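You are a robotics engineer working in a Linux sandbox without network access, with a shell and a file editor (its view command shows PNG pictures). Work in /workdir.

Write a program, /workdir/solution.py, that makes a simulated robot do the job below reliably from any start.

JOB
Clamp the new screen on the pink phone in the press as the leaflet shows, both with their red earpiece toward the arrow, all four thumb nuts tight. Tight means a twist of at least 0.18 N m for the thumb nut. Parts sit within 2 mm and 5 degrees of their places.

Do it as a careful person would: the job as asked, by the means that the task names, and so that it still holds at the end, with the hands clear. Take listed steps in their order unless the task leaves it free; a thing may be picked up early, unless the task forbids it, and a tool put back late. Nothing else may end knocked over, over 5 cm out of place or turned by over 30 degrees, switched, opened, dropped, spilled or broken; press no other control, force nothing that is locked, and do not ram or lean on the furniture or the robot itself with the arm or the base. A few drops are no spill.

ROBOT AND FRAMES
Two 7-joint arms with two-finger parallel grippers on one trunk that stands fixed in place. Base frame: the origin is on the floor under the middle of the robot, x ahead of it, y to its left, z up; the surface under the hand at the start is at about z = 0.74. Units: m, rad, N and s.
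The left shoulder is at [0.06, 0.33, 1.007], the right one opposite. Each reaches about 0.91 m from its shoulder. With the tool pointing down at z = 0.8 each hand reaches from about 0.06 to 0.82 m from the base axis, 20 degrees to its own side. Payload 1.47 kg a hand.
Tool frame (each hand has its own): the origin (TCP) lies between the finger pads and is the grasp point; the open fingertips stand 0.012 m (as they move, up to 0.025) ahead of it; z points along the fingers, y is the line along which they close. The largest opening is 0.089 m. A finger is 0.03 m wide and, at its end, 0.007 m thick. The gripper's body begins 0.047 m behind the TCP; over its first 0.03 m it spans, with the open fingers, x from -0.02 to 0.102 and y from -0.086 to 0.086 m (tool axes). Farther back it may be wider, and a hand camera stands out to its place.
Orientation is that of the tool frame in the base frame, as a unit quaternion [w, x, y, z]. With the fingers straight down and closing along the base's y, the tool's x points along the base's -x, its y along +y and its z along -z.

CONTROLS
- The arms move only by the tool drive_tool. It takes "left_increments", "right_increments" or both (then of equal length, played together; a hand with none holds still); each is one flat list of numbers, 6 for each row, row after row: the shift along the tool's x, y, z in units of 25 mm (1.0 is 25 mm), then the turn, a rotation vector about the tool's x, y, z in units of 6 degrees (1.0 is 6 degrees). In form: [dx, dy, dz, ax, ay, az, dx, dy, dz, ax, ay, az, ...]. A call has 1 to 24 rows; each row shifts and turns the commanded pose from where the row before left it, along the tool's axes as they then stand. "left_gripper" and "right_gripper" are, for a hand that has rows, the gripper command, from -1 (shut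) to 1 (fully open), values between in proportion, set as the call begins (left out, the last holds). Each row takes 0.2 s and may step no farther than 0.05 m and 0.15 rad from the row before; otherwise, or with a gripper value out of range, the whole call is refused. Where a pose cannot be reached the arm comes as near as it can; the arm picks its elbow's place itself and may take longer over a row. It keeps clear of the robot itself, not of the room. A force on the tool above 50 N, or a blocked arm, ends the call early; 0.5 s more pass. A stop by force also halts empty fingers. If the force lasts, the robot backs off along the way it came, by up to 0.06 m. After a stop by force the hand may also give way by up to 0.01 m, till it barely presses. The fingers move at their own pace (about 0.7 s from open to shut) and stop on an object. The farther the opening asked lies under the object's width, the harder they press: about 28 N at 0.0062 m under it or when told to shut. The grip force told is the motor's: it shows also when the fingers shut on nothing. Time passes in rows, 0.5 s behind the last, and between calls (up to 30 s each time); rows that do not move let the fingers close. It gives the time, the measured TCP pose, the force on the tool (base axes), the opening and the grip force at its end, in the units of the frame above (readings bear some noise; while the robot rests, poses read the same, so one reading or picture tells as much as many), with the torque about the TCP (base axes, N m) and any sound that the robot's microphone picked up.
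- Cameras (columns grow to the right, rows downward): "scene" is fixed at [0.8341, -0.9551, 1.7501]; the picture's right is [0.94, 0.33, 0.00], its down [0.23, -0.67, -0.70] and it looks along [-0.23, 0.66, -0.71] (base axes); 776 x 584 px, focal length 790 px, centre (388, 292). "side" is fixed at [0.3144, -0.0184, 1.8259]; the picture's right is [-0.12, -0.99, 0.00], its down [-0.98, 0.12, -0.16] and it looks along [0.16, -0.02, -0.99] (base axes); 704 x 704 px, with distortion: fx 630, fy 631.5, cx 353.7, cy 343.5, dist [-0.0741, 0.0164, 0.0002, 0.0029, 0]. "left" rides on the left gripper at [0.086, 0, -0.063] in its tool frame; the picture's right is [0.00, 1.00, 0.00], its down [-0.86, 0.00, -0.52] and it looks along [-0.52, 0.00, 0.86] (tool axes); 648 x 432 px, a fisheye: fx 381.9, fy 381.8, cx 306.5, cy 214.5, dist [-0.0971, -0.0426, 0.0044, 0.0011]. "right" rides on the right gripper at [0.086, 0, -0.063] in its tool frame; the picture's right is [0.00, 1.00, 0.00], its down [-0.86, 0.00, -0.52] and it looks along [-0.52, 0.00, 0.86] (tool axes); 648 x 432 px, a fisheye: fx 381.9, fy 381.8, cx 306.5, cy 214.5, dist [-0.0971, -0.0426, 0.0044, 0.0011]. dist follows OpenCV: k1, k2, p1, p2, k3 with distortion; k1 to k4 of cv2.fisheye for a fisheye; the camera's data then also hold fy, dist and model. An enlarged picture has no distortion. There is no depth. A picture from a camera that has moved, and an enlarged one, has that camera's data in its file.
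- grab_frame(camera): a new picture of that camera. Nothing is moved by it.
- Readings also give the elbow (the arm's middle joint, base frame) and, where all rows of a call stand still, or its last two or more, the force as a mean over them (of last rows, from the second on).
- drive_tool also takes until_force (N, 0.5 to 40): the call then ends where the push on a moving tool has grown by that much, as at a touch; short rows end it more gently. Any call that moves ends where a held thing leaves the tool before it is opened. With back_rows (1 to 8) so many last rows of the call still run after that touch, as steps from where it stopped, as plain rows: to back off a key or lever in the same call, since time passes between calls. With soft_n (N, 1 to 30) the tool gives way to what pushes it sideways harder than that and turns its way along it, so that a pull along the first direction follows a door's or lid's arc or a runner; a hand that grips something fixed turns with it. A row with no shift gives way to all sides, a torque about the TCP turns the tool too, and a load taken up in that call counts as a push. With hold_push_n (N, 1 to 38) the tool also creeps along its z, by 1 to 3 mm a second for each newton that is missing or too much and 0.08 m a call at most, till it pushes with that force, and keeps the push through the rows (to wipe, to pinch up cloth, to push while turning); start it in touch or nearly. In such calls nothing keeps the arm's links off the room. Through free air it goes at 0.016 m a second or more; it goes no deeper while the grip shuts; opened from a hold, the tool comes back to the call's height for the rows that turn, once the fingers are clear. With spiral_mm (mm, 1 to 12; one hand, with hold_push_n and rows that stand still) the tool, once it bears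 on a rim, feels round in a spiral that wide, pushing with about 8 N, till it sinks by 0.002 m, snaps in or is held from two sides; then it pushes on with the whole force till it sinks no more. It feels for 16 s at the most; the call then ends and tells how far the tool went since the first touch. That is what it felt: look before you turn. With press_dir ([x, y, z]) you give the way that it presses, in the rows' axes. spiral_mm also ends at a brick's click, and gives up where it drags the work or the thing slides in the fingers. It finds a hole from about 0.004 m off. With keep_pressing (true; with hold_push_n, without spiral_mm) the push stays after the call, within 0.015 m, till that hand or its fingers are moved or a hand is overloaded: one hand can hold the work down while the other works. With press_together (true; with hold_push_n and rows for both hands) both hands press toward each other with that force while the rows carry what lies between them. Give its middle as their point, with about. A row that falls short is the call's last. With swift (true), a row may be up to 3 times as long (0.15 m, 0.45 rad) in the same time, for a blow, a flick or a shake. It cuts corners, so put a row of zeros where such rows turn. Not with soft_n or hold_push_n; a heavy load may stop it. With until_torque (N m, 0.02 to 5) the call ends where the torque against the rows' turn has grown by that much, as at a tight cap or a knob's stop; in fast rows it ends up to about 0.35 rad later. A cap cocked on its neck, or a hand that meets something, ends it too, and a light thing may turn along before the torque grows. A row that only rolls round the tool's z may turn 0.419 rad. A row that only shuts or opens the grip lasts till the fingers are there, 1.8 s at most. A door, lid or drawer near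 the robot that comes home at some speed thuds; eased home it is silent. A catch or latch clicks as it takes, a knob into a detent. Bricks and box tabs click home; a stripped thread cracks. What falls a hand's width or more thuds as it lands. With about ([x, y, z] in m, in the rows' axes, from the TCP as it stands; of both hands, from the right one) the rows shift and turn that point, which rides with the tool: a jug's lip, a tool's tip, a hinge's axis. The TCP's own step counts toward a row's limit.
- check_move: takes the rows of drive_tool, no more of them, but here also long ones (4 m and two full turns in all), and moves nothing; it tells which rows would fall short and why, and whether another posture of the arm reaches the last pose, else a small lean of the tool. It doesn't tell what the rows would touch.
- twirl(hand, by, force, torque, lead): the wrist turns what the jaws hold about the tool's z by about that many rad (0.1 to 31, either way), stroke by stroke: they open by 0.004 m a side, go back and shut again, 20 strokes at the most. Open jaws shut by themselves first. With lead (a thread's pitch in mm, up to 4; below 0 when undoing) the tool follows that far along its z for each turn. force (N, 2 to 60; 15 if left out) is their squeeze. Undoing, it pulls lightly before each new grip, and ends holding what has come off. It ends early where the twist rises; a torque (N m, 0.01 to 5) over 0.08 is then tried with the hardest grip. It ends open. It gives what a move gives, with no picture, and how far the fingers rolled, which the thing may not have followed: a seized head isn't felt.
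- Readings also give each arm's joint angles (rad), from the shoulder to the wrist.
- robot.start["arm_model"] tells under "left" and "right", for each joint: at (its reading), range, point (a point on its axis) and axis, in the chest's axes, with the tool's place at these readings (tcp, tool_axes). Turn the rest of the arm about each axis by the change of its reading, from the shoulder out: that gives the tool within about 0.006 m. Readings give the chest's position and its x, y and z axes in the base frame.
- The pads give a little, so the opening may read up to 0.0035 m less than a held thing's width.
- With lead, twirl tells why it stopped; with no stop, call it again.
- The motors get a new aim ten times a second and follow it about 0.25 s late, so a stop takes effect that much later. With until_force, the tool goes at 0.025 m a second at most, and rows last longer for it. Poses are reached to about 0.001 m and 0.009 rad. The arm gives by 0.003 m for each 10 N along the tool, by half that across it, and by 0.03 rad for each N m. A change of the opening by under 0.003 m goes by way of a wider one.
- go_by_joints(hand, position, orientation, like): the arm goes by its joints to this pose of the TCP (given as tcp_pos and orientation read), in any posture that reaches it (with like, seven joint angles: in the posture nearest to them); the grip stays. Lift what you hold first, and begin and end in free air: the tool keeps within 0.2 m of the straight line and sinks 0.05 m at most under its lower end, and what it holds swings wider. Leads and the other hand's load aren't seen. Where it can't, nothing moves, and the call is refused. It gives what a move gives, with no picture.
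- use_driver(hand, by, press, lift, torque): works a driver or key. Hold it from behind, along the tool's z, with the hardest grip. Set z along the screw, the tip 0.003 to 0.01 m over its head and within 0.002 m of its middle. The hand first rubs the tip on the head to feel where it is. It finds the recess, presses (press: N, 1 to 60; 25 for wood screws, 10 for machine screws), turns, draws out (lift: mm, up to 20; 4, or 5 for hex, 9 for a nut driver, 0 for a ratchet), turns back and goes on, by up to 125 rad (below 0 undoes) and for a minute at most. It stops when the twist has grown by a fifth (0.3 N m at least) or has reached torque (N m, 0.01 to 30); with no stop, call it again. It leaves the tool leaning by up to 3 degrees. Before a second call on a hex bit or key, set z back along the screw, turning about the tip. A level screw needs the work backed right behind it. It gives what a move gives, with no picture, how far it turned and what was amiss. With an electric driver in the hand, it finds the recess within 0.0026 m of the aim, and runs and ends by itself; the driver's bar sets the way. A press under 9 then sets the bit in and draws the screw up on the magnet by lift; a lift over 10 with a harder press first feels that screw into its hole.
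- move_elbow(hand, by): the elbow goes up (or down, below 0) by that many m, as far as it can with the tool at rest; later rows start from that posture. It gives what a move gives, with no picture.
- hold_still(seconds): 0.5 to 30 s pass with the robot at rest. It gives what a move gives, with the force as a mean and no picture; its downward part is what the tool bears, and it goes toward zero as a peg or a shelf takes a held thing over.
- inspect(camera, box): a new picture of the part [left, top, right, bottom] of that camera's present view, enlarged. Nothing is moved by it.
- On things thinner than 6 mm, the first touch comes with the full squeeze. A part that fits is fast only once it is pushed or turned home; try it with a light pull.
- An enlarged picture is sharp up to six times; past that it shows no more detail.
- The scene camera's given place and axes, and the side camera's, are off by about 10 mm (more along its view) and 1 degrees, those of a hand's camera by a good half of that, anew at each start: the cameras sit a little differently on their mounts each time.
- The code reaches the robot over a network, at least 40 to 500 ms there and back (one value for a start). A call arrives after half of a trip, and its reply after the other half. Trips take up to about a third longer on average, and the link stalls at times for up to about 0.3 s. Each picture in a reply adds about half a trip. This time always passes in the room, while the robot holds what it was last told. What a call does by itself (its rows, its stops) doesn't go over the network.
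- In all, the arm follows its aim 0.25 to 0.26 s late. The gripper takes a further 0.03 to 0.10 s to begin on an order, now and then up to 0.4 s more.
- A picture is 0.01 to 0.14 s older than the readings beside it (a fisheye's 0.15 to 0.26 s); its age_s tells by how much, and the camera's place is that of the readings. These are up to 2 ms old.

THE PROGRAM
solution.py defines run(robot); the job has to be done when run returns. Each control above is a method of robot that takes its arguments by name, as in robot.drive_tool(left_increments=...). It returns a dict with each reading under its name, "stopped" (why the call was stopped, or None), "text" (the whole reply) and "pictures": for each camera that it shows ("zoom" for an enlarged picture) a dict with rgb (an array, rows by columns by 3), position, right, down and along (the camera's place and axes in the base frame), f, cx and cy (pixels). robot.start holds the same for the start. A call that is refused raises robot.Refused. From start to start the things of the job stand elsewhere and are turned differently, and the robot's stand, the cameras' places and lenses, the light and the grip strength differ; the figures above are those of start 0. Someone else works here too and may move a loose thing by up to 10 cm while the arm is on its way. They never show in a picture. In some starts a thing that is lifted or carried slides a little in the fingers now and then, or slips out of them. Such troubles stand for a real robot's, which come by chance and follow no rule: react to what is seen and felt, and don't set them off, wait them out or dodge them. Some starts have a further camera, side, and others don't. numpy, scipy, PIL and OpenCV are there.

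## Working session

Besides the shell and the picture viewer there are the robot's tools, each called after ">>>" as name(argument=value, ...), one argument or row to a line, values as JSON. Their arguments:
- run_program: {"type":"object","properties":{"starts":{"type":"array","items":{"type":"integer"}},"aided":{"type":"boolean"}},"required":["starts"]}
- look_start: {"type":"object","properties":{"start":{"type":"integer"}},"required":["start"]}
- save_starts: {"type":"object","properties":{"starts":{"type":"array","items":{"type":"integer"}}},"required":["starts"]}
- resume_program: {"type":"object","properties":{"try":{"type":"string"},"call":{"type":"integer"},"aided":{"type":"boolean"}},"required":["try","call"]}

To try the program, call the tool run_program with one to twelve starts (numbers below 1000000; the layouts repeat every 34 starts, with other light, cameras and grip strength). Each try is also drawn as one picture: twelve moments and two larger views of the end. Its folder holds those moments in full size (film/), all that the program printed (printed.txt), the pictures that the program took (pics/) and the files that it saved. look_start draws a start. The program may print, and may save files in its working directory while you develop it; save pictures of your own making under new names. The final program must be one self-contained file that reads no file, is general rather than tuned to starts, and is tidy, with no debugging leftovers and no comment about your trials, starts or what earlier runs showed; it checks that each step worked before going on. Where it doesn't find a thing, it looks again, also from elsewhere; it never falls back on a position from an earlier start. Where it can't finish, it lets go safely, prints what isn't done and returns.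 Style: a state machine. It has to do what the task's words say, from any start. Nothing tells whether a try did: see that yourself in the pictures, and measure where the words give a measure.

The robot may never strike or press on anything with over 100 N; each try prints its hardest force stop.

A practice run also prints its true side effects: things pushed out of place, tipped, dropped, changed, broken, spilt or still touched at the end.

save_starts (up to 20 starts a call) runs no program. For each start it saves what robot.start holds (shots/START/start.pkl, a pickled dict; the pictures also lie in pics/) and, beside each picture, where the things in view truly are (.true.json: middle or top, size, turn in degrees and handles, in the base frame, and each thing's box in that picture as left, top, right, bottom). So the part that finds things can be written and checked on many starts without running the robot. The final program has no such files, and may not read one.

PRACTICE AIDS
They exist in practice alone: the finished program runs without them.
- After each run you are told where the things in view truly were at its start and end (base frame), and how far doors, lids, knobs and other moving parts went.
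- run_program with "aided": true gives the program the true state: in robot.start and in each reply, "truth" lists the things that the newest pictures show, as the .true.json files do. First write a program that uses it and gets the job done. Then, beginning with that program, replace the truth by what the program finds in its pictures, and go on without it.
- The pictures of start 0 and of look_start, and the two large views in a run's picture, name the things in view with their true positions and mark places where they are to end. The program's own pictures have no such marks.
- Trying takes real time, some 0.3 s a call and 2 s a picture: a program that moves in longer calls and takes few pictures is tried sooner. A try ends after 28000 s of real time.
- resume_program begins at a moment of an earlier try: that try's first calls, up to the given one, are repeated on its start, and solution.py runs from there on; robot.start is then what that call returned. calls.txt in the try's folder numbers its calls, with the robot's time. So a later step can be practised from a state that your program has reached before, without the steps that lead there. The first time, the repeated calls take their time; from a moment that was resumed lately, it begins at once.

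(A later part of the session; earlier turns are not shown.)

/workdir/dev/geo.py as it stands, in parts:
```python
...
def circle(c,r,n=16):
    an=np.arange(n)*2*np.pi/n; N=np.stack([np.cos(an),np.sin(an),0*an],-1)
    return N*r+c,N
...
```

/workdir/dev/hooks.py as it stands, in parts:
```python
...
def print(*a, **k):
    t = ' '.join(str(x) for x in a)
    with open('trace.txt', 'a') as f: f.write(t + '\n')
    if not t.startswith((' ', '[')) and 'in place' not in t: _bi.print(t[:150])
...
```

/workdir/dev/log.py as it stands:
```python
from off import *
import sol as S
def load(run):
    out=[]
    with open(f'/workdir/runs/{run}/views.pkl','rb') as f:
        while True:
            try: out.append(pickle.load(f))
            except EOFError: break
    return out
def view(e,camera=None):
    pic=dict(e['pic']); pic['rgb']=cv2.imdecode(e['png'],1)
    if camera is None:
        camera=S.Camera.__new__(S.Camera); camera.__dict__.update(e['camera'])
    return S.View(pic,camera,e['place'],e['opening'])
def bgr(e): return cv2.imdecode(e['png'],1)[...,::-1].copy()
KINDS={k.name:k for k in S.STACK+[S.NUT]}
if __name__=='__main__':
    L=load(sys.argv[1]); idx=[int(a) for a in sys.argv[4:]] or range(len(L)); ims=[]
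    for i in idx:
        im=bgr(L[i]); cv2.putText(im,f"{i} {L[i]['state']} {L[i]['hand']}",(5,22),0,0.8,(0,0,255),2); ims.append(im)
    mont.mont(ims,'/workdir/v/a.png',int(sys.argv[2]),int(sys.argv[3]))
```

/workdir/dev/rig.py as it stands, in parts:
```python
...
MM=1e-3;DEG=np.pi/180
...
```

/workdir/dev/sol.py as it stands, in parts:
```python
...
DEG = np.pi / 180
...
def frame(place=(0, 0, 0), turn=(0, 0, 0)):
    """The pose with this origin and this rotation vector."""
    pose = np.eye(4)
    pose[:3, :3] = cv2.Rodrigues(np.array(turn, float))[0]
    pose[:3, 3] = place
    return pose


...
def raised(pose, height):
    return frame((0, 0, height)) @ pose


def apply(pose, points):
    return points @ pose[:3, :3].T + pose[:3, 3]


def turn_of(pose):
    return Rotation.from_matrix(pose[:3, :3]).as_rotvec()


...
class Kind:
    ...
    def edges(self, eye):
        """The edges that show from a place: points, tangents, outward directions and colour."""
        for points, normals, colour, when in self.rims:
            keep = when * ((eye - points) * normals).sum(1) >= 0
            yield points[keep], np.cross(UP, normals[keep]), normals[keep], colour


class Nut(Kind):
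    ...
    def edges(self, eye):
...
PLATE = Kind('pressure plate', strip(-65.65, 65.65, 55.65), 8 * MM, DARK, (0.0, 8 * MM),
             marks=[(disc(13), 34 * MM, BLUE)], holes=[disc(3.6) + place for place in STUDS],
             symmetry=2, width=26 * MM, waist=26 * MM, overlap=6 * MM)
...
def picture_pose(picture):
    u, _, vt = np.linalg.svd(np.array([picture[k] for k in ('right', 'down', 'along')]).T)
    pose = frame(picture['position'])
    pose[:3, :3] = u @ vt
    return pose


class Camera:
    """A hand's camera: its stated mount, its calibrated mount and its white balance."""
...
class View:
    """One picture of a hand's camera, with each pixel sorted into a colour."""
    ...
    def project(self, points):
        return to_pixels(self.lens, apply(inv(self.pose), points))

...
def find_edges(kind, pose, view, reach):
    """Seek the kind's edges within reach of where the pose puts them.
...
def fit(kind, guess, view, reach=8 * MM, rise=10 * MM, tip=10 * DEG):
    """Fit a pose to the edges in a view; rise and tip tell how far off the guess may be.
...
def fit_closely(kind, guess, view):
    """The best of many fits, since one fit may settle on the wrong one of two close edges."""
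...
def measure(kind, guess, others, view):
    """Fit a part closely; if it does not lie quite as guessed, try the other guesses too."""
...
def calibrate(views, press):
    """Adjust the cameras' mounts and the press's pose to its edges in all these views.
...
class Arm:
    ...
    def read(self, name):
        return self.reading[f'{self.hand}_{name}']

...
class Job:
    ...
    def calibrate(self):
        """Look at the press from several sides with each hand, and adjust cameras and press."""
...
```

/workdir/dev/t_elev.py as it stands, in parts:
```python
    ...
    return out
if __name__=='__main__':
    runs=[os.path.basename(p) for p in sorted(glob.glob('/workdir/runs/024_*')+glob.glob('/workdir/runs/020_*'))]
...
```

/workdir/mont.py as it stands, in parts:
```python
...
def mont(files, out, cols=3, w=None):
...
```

View /workdir/v/a.png

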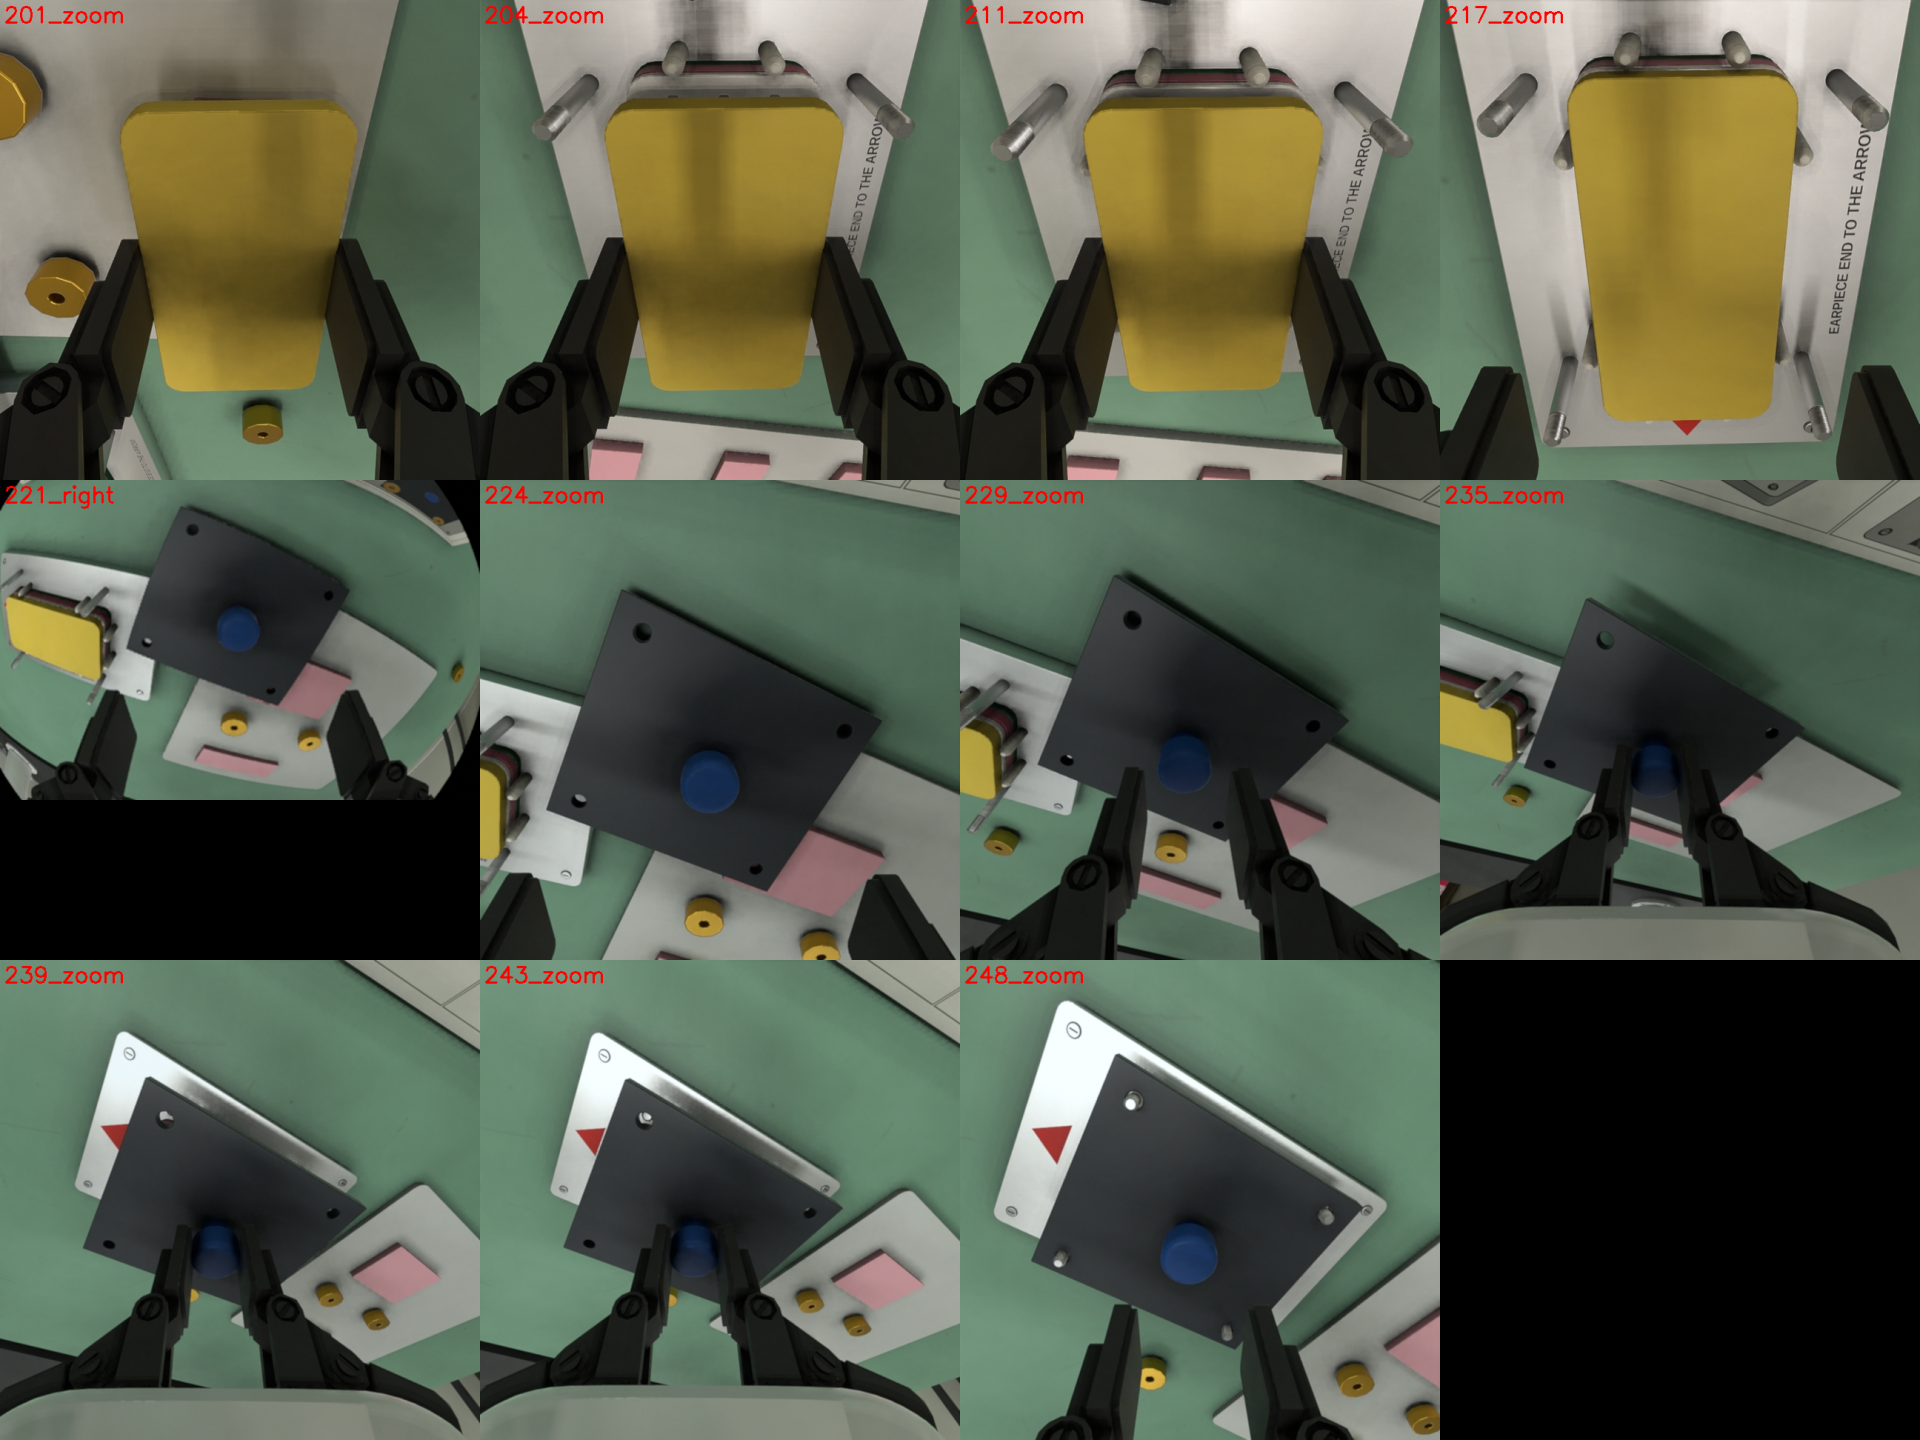

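```bash
cd /workdir/dev; cat > t_pics.py <<'E'
from rig import *
import json, glob, os
inv=np.linalg.inv; norm=np.linalg.norm
def pic(path):
    p=json.load(open(path[:-4]+'.json')); p['rgb']=cv2.imread(path)[...,::-1].copy(); return p
def replay(run):
    d=f'/workdir/runs/{run}/pics/'; files=sorted(glob.glob(d+'*.png')); cams={}
    for f in files:
        h=os.path.basename(f)[4:-4]
        if h in('left','right') and h not in cams:
            p=pic(f); T=S.picture_pose(p)
            mount=np.eye(4); mount[:3,:3]=np.array([[0,1,0],[-.857,0,-.515],[-.515,0,.857]]).T; mount[:3,3]=S.EYE
            cams[h]=S.Camera(p,T@inv(mount))
    def V(f,h,opening=0.0889):
        p=pic(f); return S.View(p,cams[h],(S.picture_pose(p)@inv(cams[h].stated))[:3,3],opening)
    return d,files,cams,V
if __name__=='__main__':
    d,files,cams,V=replay('025_start24'); names=[os.path.basename(f) for f in files]; print(names[:26])
    zooms=[(f,os.path.basename(g)[4:-4]) for f,g in zip(files,files[1:]) if 'zoom' in f][:10]
    E=[V(f,h) for f,h in zooms]; press=S.frame((.58,.045,.74),(0,0,np.pi/2))
    for _ in range(2): press,err=S.calibrate(E,press)
    print(press[:3,3]*1000,yaw(press),err)
    for n in ['248_zoom']+[x[:-4] for x in names if 'zoom' in x and 250<int(x[:3])<292]:
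        for h in ('right',) if n=='248_zoom' else ('left',):
            v=V(d+n+'.png',h,0.035)
            for k in (0,1)[:1]:
                place=press@S.frame((0,0,0.036),(0,0,k*np.pi))
                pose,share=S.measure(S.PLATE,place,[S.raised(place,z*MM) for z in (6,12,18)],v); m=inv(place)@pose
                print(n,h,(m[:3,3]*1000).round(2),np.degrees(S.turn_of(m)).round(2),round(share,2))
E
python3 t_pics.py; cd ..; python3 - <<'E'
import cv2, mont
ims=[]
for n in ('426_left','428_zoom','433_zoom','441_zoom','444_zoom','448_zoom','452_zoom','456_zoom','463_zoom','472_zoom','474_zoom','482_left'):
    im=cv2.imread(f'runs/025_start26/pics/{n}.png'); cv2.putText(im,n,(5,30),0,1,(0,0,255),2); ims.append(im)
for n in ('484_zoom','489_zoom','495_zoom','498_zoom','506_zoom','509_zoom','514_zoom','534_zoom'):
    im=cv2.imread(f'runs/025_start26/pics/{n}.png'); cv2.putText(im,n,(5,30),0,1,(0,0,255),2); ims.append(im)
mont.mont(ims,'v/a.png',5,380)
E
```

```text
['000_left.png', '000_right.png', '000_scene.png', '000_side.png', '002_left.png', '004_right.png', '015_zoom.png', '017_right.png', '021_zoom.png', '023_right.png', '027_zoom.png', '029_right.png', '033_zoom.png', '035_right.png', '039_zoom.png', '041_right.png', '048_zoom.png', '050_left.png', '054_zoom.png', '056_left.png', '060_zoom.png', '062_left.png', '066_zoom.png', '068_left.png', '072_zoom.png', '074_left.png']
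[579.89  45.77 739.88] 90.18362475075729 0.00011972007146756773
248_zoom right [-0.29 -4.52  1.1 ] [4.61 0.49 0.22] 0.51
257_zoom left [-3.51 -3.29  1.87] [-0.05  0.04 -0.01] 0.67
262_zoom left [-3.64 -2.87  1.87] [ 0.01  0.13 -0.  ] 0.59
268_zoom left [-3.79 -2.99 26.75] [-0.07  0.1  -0.03] 0.73
271_zoom left [-3.17 -2.41 27.95] [-0.06  0.11 -0.03] 0.72
281_zoom left [-3.12 -2.19 19.3 ] [-0.04  0.09 -0.03] 0.71
286_zoom left [-4.2  -2.36  2.05] [0.31 0.05 0.02] 0.63
```

View /workdir/v/a.png

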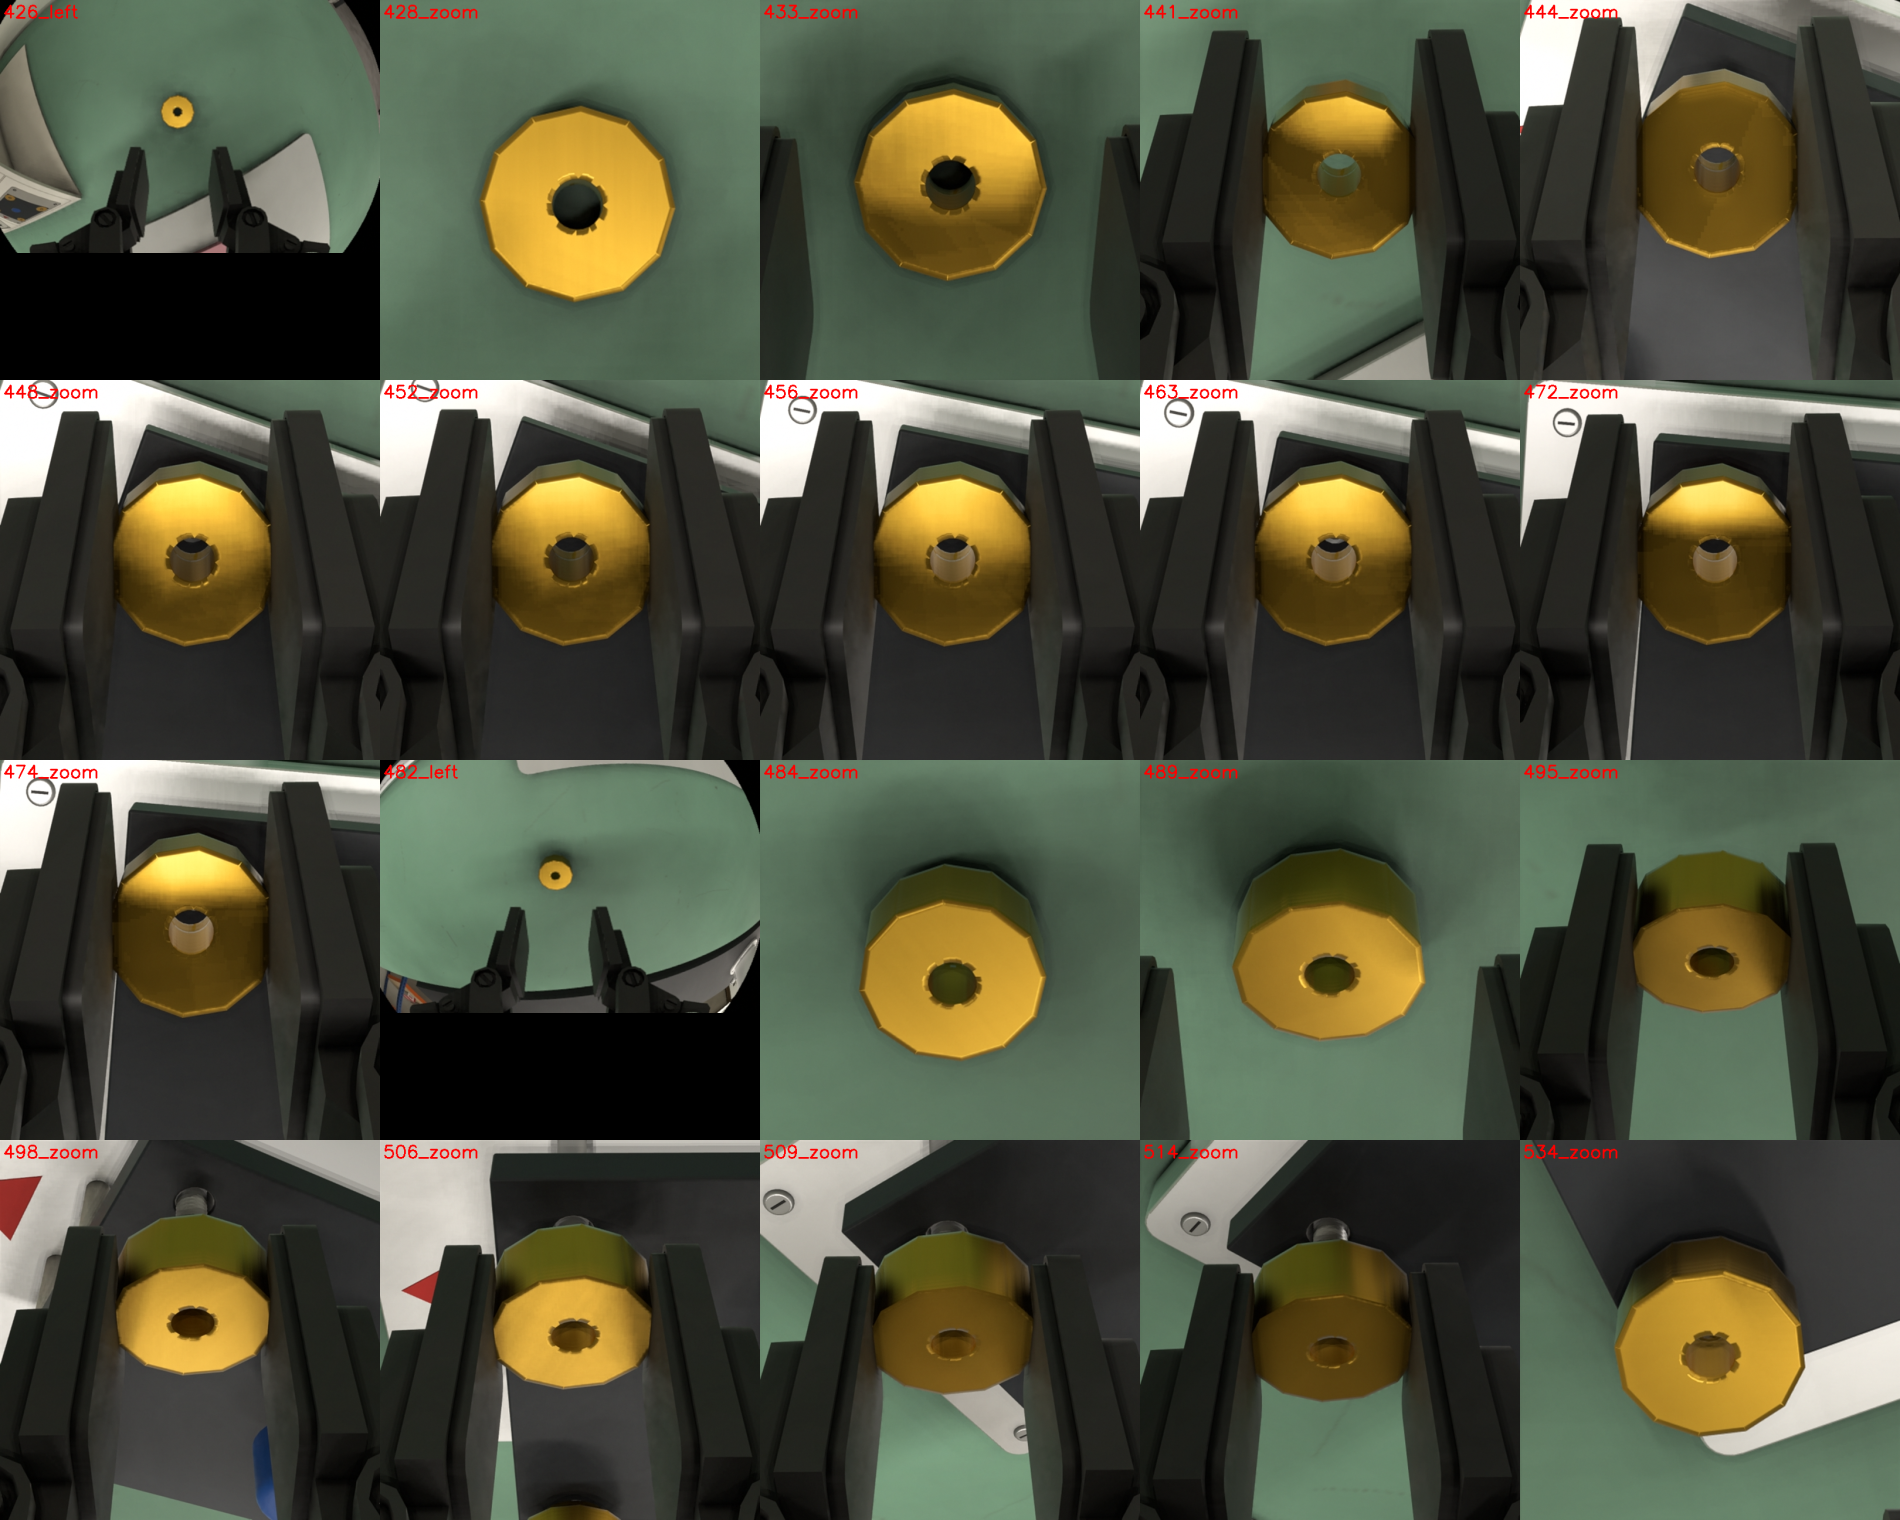

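```bash
cd /workdir/dev; cat ../runs/025_start24/pics/248_zoom.json; echo; cat ../runs/025_start24/pics/017_right.json; echo; python3 - <<'E'
from log import *
L=load('024_start103'); print({k:v for k,v in L[2]['pic'].items()}); print(L[2]['camera']['stated'].round(4))
E
```

```text
{"position": [0.6565, 0.0872, 0.9434], "right": [0.4922, -0.8704, -0.0056], "down": [-0.74, -0.4218, 0.5239], "along": [-0.4585, -0.2537, -0.8518], "f": 490.3, "cx": 302.4, "cy": 403.0, "age_s": 0.193}
{"position": [0.4376, 0.0432, 0.904], "right": [-0.0006, 1.0, -0.0047], "down": [0.7548, 0.0035, 0.6558], "along": [0.6558, -0.0032, -0.7548], "f": 381.9, "cx": 306.5, "cy": 214.5, "fy": 381.8, "dist": [-0.0971, -0.0426, 0.0044, 0.0011], "model": "fisheye", "age_s": 0.198}
{'position': array([0.44, 0.05, 0.91]), 'right': array([ 0.,  1., -0.]), 'down': array([ 0.76, -0.  ,  0.65]), 'along': array([ 0.65, -0.  , -0.76]), 'f': 348.7, 'cx': 325.2, 'cy': 319.9, 'age_s': 0.228}
[[-0.   -0.86 -0.52  0.08]
 [ 1.   -0.   -0.    0.  ]
 [ 0.   -0.52  0.86 -0.06]
 [ 0.    0.    0.    1.  ]]
```

```bash
cd /workdir/dev; python3 - <<'E'
from t_pics import *
d,files,cams,V=replay('025_start24')
zooms=[(f,os.path.basename(g)[4:-4]) for f,g in zip(files,files[1:]) if 'zoom' in f][:10]; print([(os.path.basename(f),h) for f,h in zooms])
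E=[V(f,h) for f,h in zooms]; press=S.frame((.58,.045,.74),(0,0,np.pi/2))
for _ in range(3):
    press,err=S.calibrate(E,press); print(press[:3,3]*1000,err*1000,[((c.mount-c.stated)[:3,3]*1000).round(1) for c in cams.values()])
for v in E:
    p,s=S.fit(S.PRESS,press,v,3*MM); print(((inv(press)@p)[:3,3]*1000).round(2),round(s,2))
print([(c.lens['f'],c.gains) for c in cams.values()])
for n in ('000_left','002_left','050_left','255_left'): print(open(d+n+'.json').read())
E
```

```text
[('015_zoom.png', 'right'), ('021_zoom.png', 'right'), ('027_zoom.png', 'right'), ('033_zoom.png', 'right'), ('039_zoom.png', 'right'), ('048_zoom.png', 'left'), ('054_zoom.png', 'left'), ('060_zoom.png', 'left'), ('066_zoom.png', 'left'), ('072_zoom.png', 'left')]
[579.89  45.77 739.89] 0.12128296441197564 [array([ 6.7, -0.1, -5.5]), array([ 1.1, -2.2, -3.8])]
[579.89  45.77 739.88] 0.11972007146756773 [array([ 6.7, -0.1, -5.5]), array([ 1.1, -2.2, -3.8])]
[579.89  45.77 739.88] 0.12113916338381583 [array([ 6.7, -0.1, -5.5]), array([ 1.1, -2.2, -3.8])]
[ 0.3  -0.2  -0.14] 0.96
[-0.16  0.17  0.29] 0.86
[ 0.19 -0.08 -0.36] 0.94
[-0.48  0.2  -0.01] 0.88
[-0.04 -0.02 -0.08] 0.88
[-2.63  1.95  1.64] 0.86
[-3.51 -0.2   3.17] 0.88
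[-1.62 -2.83  1.89] 0.82
[ 0.17 -1.63  1.61] 0.8
[-1.03  0.11  2.98] 0.92
[(381.9, array([0.01, 0.01, 0.01], dtype=float32)), (381.9, array([0.01, 0.01, 0.01], dtype=float32))]
{"position": [0.3252, 0.212, 1.1539], "right": [-0.0004, 1.0, -0.0008], "down": [0.856, 0.0008, 0.5169], "along": [0.5169, -0.0005, -0.856], "f": 381.9, "cx": 306.5, "cy": 214.5, "fy": 381.8, "dist": [-0.0971, -0.0426, 0.0044, 0.0011], "model": "fisheye", "age_s": 0.166}
{"position": [0.3252, 0.212, 1.1539], "right": [-0.0006, 1.0, -0.0008], "down": [0.856, 0.001, 0.5169], "along": [0.5169, -0.0004, -0.856], "f": 381.9, "cx": 306.5, "cy": 214.5, "fy": 381.8, "dist": [-0.0971, -0.0426, 0.0044, 0.0011], "model": "fisheye", "age_s": 0.173}
{"position": [0.449, -0.0069, 0.9061], "right": [-0.3458, 0.9383, -0.0037], "down": [0.7056, 0.2626, 0.6582], "along": [0.6186, 0.225, -0.7528], "f": 381.9, "cx": 306.5, "cy": 214.5, "fy": 381.8, "dist": [-0.0971, -0.0426, 0.0044, 0.0011], "model": "fisheye", "age_s": 0.173}
{"position": [0.6769, 0.0176, 0.9495], "right": [-0.4473, -0.8899, 0.0898], "down": [-0.7249, 0.4195, 0.5463], "along": [-0.5239, 0.1794, -0.8327], "f": 381.9, "cx": 306.5, "cy": 214.5, "fy": 381.8, "dist": [-0.0971, -0.0426, 0.0044, 0.0011], "model": "fisheye", "age_s": 0.17}
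```

```bash
cd /workdir/dev; python3 - <<'E'
from log import *
L=load('024_start103')
for h in ('left','right'):
    for x in [x for x in L if x['hand']==h][:11:2]:
        T=S.picture_pose(x['pic']); print(h,x['n'],(T[:3,:3].T@(np.array(x['place'])-T[:3,3])*1000).round(2))
E
```

```text
left 0 [ 0.95 42.18 99.2 ]
left 13 [ 0.58 41.96 99.44]
left 15 [-1.46 41.37 98.74]
left 17 [-0.82 40.78 97.86]
left 19 [ 0.85 40.4  97.87]
left 21 [ 0.91 40.24 99.26]
right 1 [-0.57 39.98 98.07]
right 3 [-0.65 40.37 97.81]
right 5 [-0.99 42.16 98.79]
right 7 [-0.3  42.65 98.73]
right 9 [ 0.87 41.76 98.77]
right 11 [ 1.31 41.06 98.56]
```

```bash
cd /workdir/dev; cat > t_248.py <<'E'
from t_pics import *
d,files,cams,V=replay('025_start24')
zooms=[(f,os.path.basename(g)[4:-4]) for f,g in zip(files,files[1:]) if 'zoom' in f][:10]
E=[V(f,h) for f,h in zooms]; press=S.frame((.58,.045,.74),(0,0,np.pi/2))
for _ in range(2): press,err=S.calibrate(E,press)
v=V(d+'248_zoom.png','right',0.035); place=press@S.frame((0,0,0.036))
def rep(n,r): m=inv(place)@r[0]; print(n,(m[:3,3]*1000).round(2),np.degrees(S.turn_of(m)).round(2),round(r[1],2)); return r
a=rep('2.5',S.fit(S.PLATE,place,v,2.5*MM)); b=rep('7',S.fit(S.PLATE,place,v,7*MM)); c=rep('closely',S.fit_closely(S.PLATE,place,v)); e=rep('stiff',S.fit(S.PLATE,place,v,2*MM,0.3*MM,0.2*DEG))
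ims=[]
for pose,_ in (e,c):
    im=cv2.resize(cv2.imread(d+'248_zoom.png'),None,fx=1.5,fy=1.5)
    for loc,_,_,col in S.PLATE.edges(S.apply(inv(pose),v.pose[:3,3])):
        for p in v.project(S.apply(pose,loc)): cv2.circle(im,tuple(int(x) for x in (p+.5)*1.5),1,(0,0,255),-1)
    for p in S.find_edges(S.PLATE,pose,v,0.8*MM)[1]: cv2.circle(im,tuple(int(x) for x in (p+.5)*1.5),2,(0,255,255),1)
    ims.append(im)
cv2.imwrite('/workdir/v/a.png',np.hstack(ims))
E
python3 t_248.py; grep -h -A1 "CHECK pressure" ../runs/02[04]_*/trace.txt | grep measure | awk '{for(i=1;i<=NF;i++) if($i=="share") printf "%s(%s) ", $(i+1), $(i-1)}'; echo;  grep -h -A3 "CHECK pressure" ../runs/02[04]_*/trace.txt | grep miss | cut -c9-50 | tr '\n' ' '
```

```text
2.5 [-0.05 -0.81 -0.47] [ 0.45 -0.08 -0.18] 0.5
7 [-0.29 -4.53  1.09] [4.63 0.5  0.22] 0.51
closely [-0.29 -4.52  1.1 ] [4.61 0.49 0.22] 0.51
stiff [-0.03 -0.83 -0.31] [ 0.21 -0.12 -0.17] 0.49
0.54(t0.2) 0.55(t0.0) 0.53(t0.2) 0.61(t0.1) 0.54(t0.1) 0.71(t0.1) 0.56(t0.1) 0.58(t0.2) 0.64(t0.2) 0.57(t0.1) 0.60(t0.2) 0.52(t0.0) 0.58(t0.1) 0.58(t0.1) 0.53(t0.2) 0.63(t0.3) 0.68(t0.3) 0.61(t0.2) 0.58(t0.2) 0.54(t0.2) 0.58(t0.1) 0.59(t0.1) 0.56(t3.5) 
[ 0.25 -0.53 -0.35] y0.0 t0.2 [-0.11  0.24 -0.1 ] y0.3 t0.0 [-0.31 -0.05 -0.09] y-0.0 t0.2 [-0.57 -0.37 -0.21] y0.0 t0.1 [-0.33 -0.5  -0.48] y0.4 t0.1 [ 0.05 -0.44 -0.38] y0.5 t0.1 [ 1.02 -1.1  -0.29] y0.0 t0.1 [ 0.06 -0.69 -0.05] y-0.1 t0.2 [-1.04  0.46  0.04] y0.0 t0.2 [0.65 0.9  0.29] y0.0 t0.1 [-0.42 -0.29 -0.42] y-0.2 t0.2 [-0.36 -0.28 -0.61] y-0.3 t0.0 [ 0.41 -0.76 -0.07] y0.6 t0.1 [ 0.85 -0.49 -0.39] y0.3 t0.1 [-0.12 -0.63  0.43] y0.1 t0.2 [ 0.75 -0.39  0.31] y0.1 t0.3 [ 0.24 -0.28 -0.29] y0.1 t0.3 [ 0.44  0.41 -0.22] y-0.0 t0.2 [-0.23  0.19 -0.97] y0.4 t0.2 [ 0.18 -0.56 -0.28] y0.1 t0.2 [-0.25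  0.22  0.29] y0.2 t0.1 [ 0.46 -1.29  0.27] y0.0 t0.1 [-0.65  0.29  1.36] y0.3 t3.5 
```

View /workdir/v/a.png

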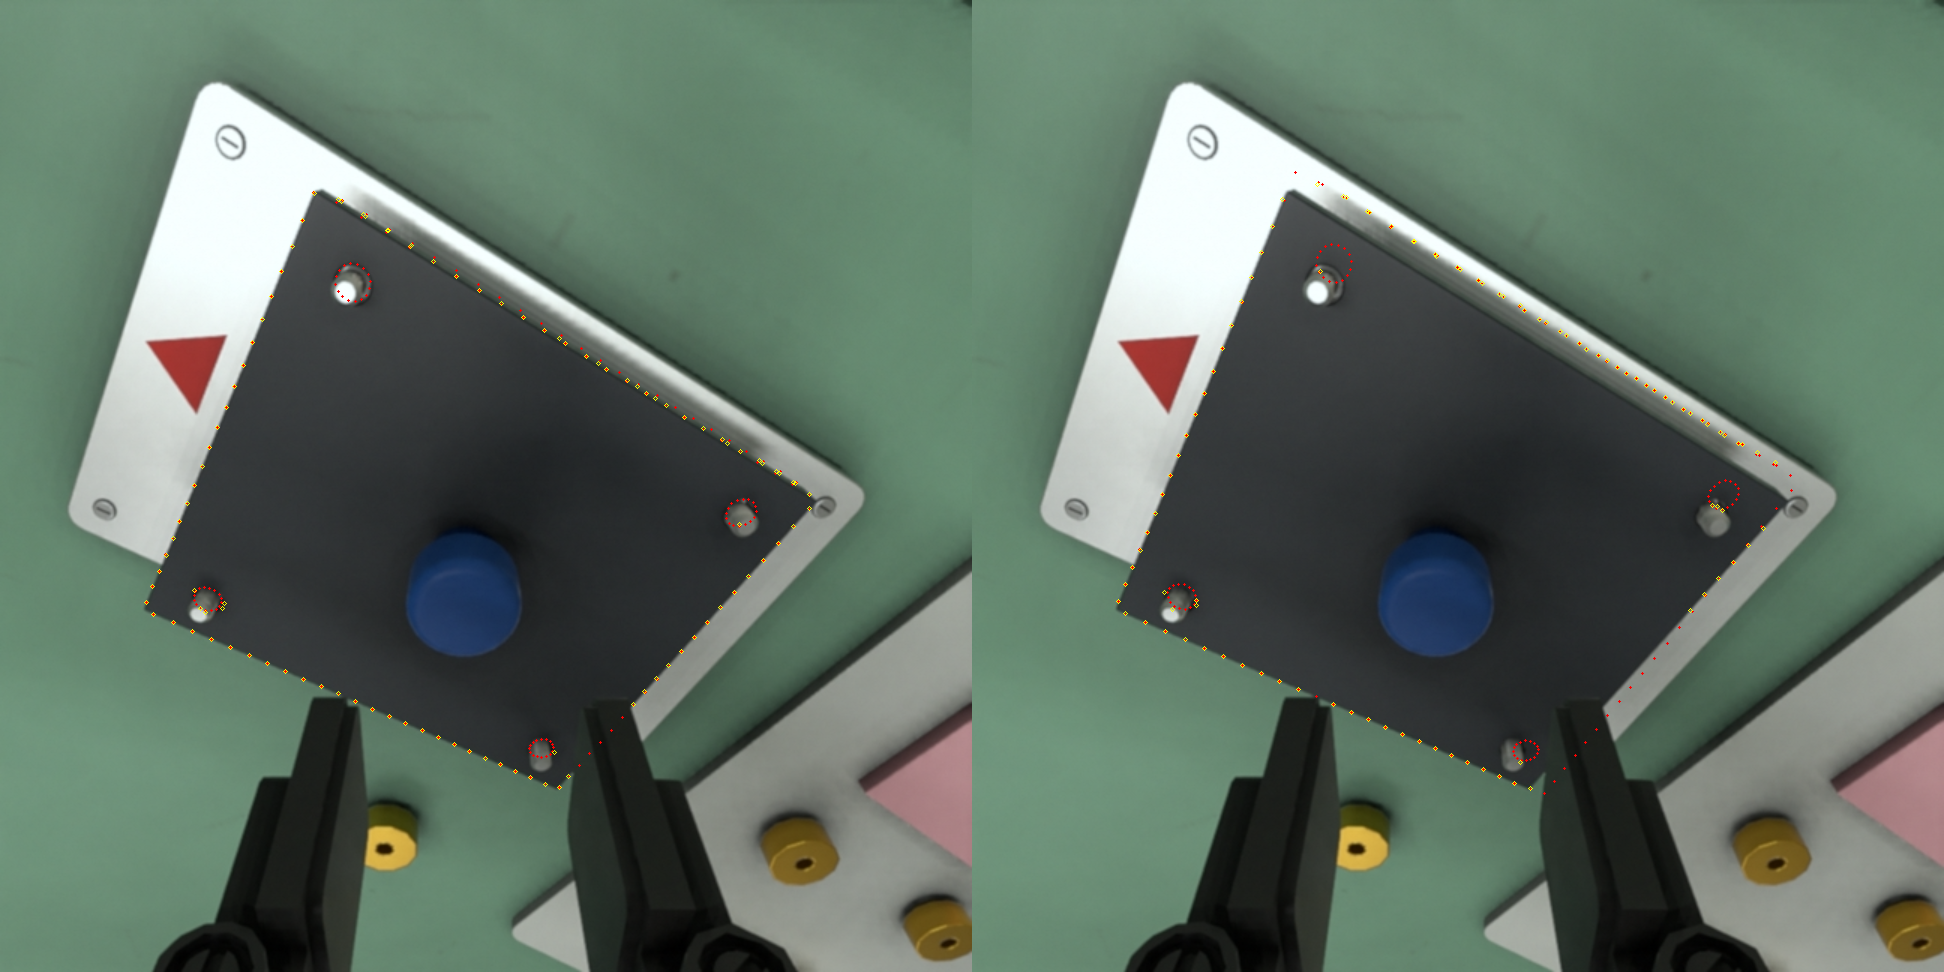

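```bash
cd /workdir; md5sum solution.py; wc -l solution.py; ls; ls runs 2>/dev/null | tail -30
```

```text
a3ce3b438b460ac07865a24f0f2a5f90  solution.py
1686 solution.py
build.sh
dev
lay.py
mont.py
pics
runs
shots
showlog.py
solution.py
src
src_v1
src_v2
src_v3
src_v4
src_v5
src_v6
src_v7
start0
v
020_start77
020_start81
020_start83
021_start81
022_start81
023_start81
024_start102
024_start103
024_start68
024_start70
024_start71
024_start75
024_start76
024_start78
024_start79
024_start80
024_start82
024_start84
025_start17
025_start18
025_start19
025_start20
025_start21
025_start22
025_start23
025_start24
025_start25
025_start26
025_start27
025_start28
```

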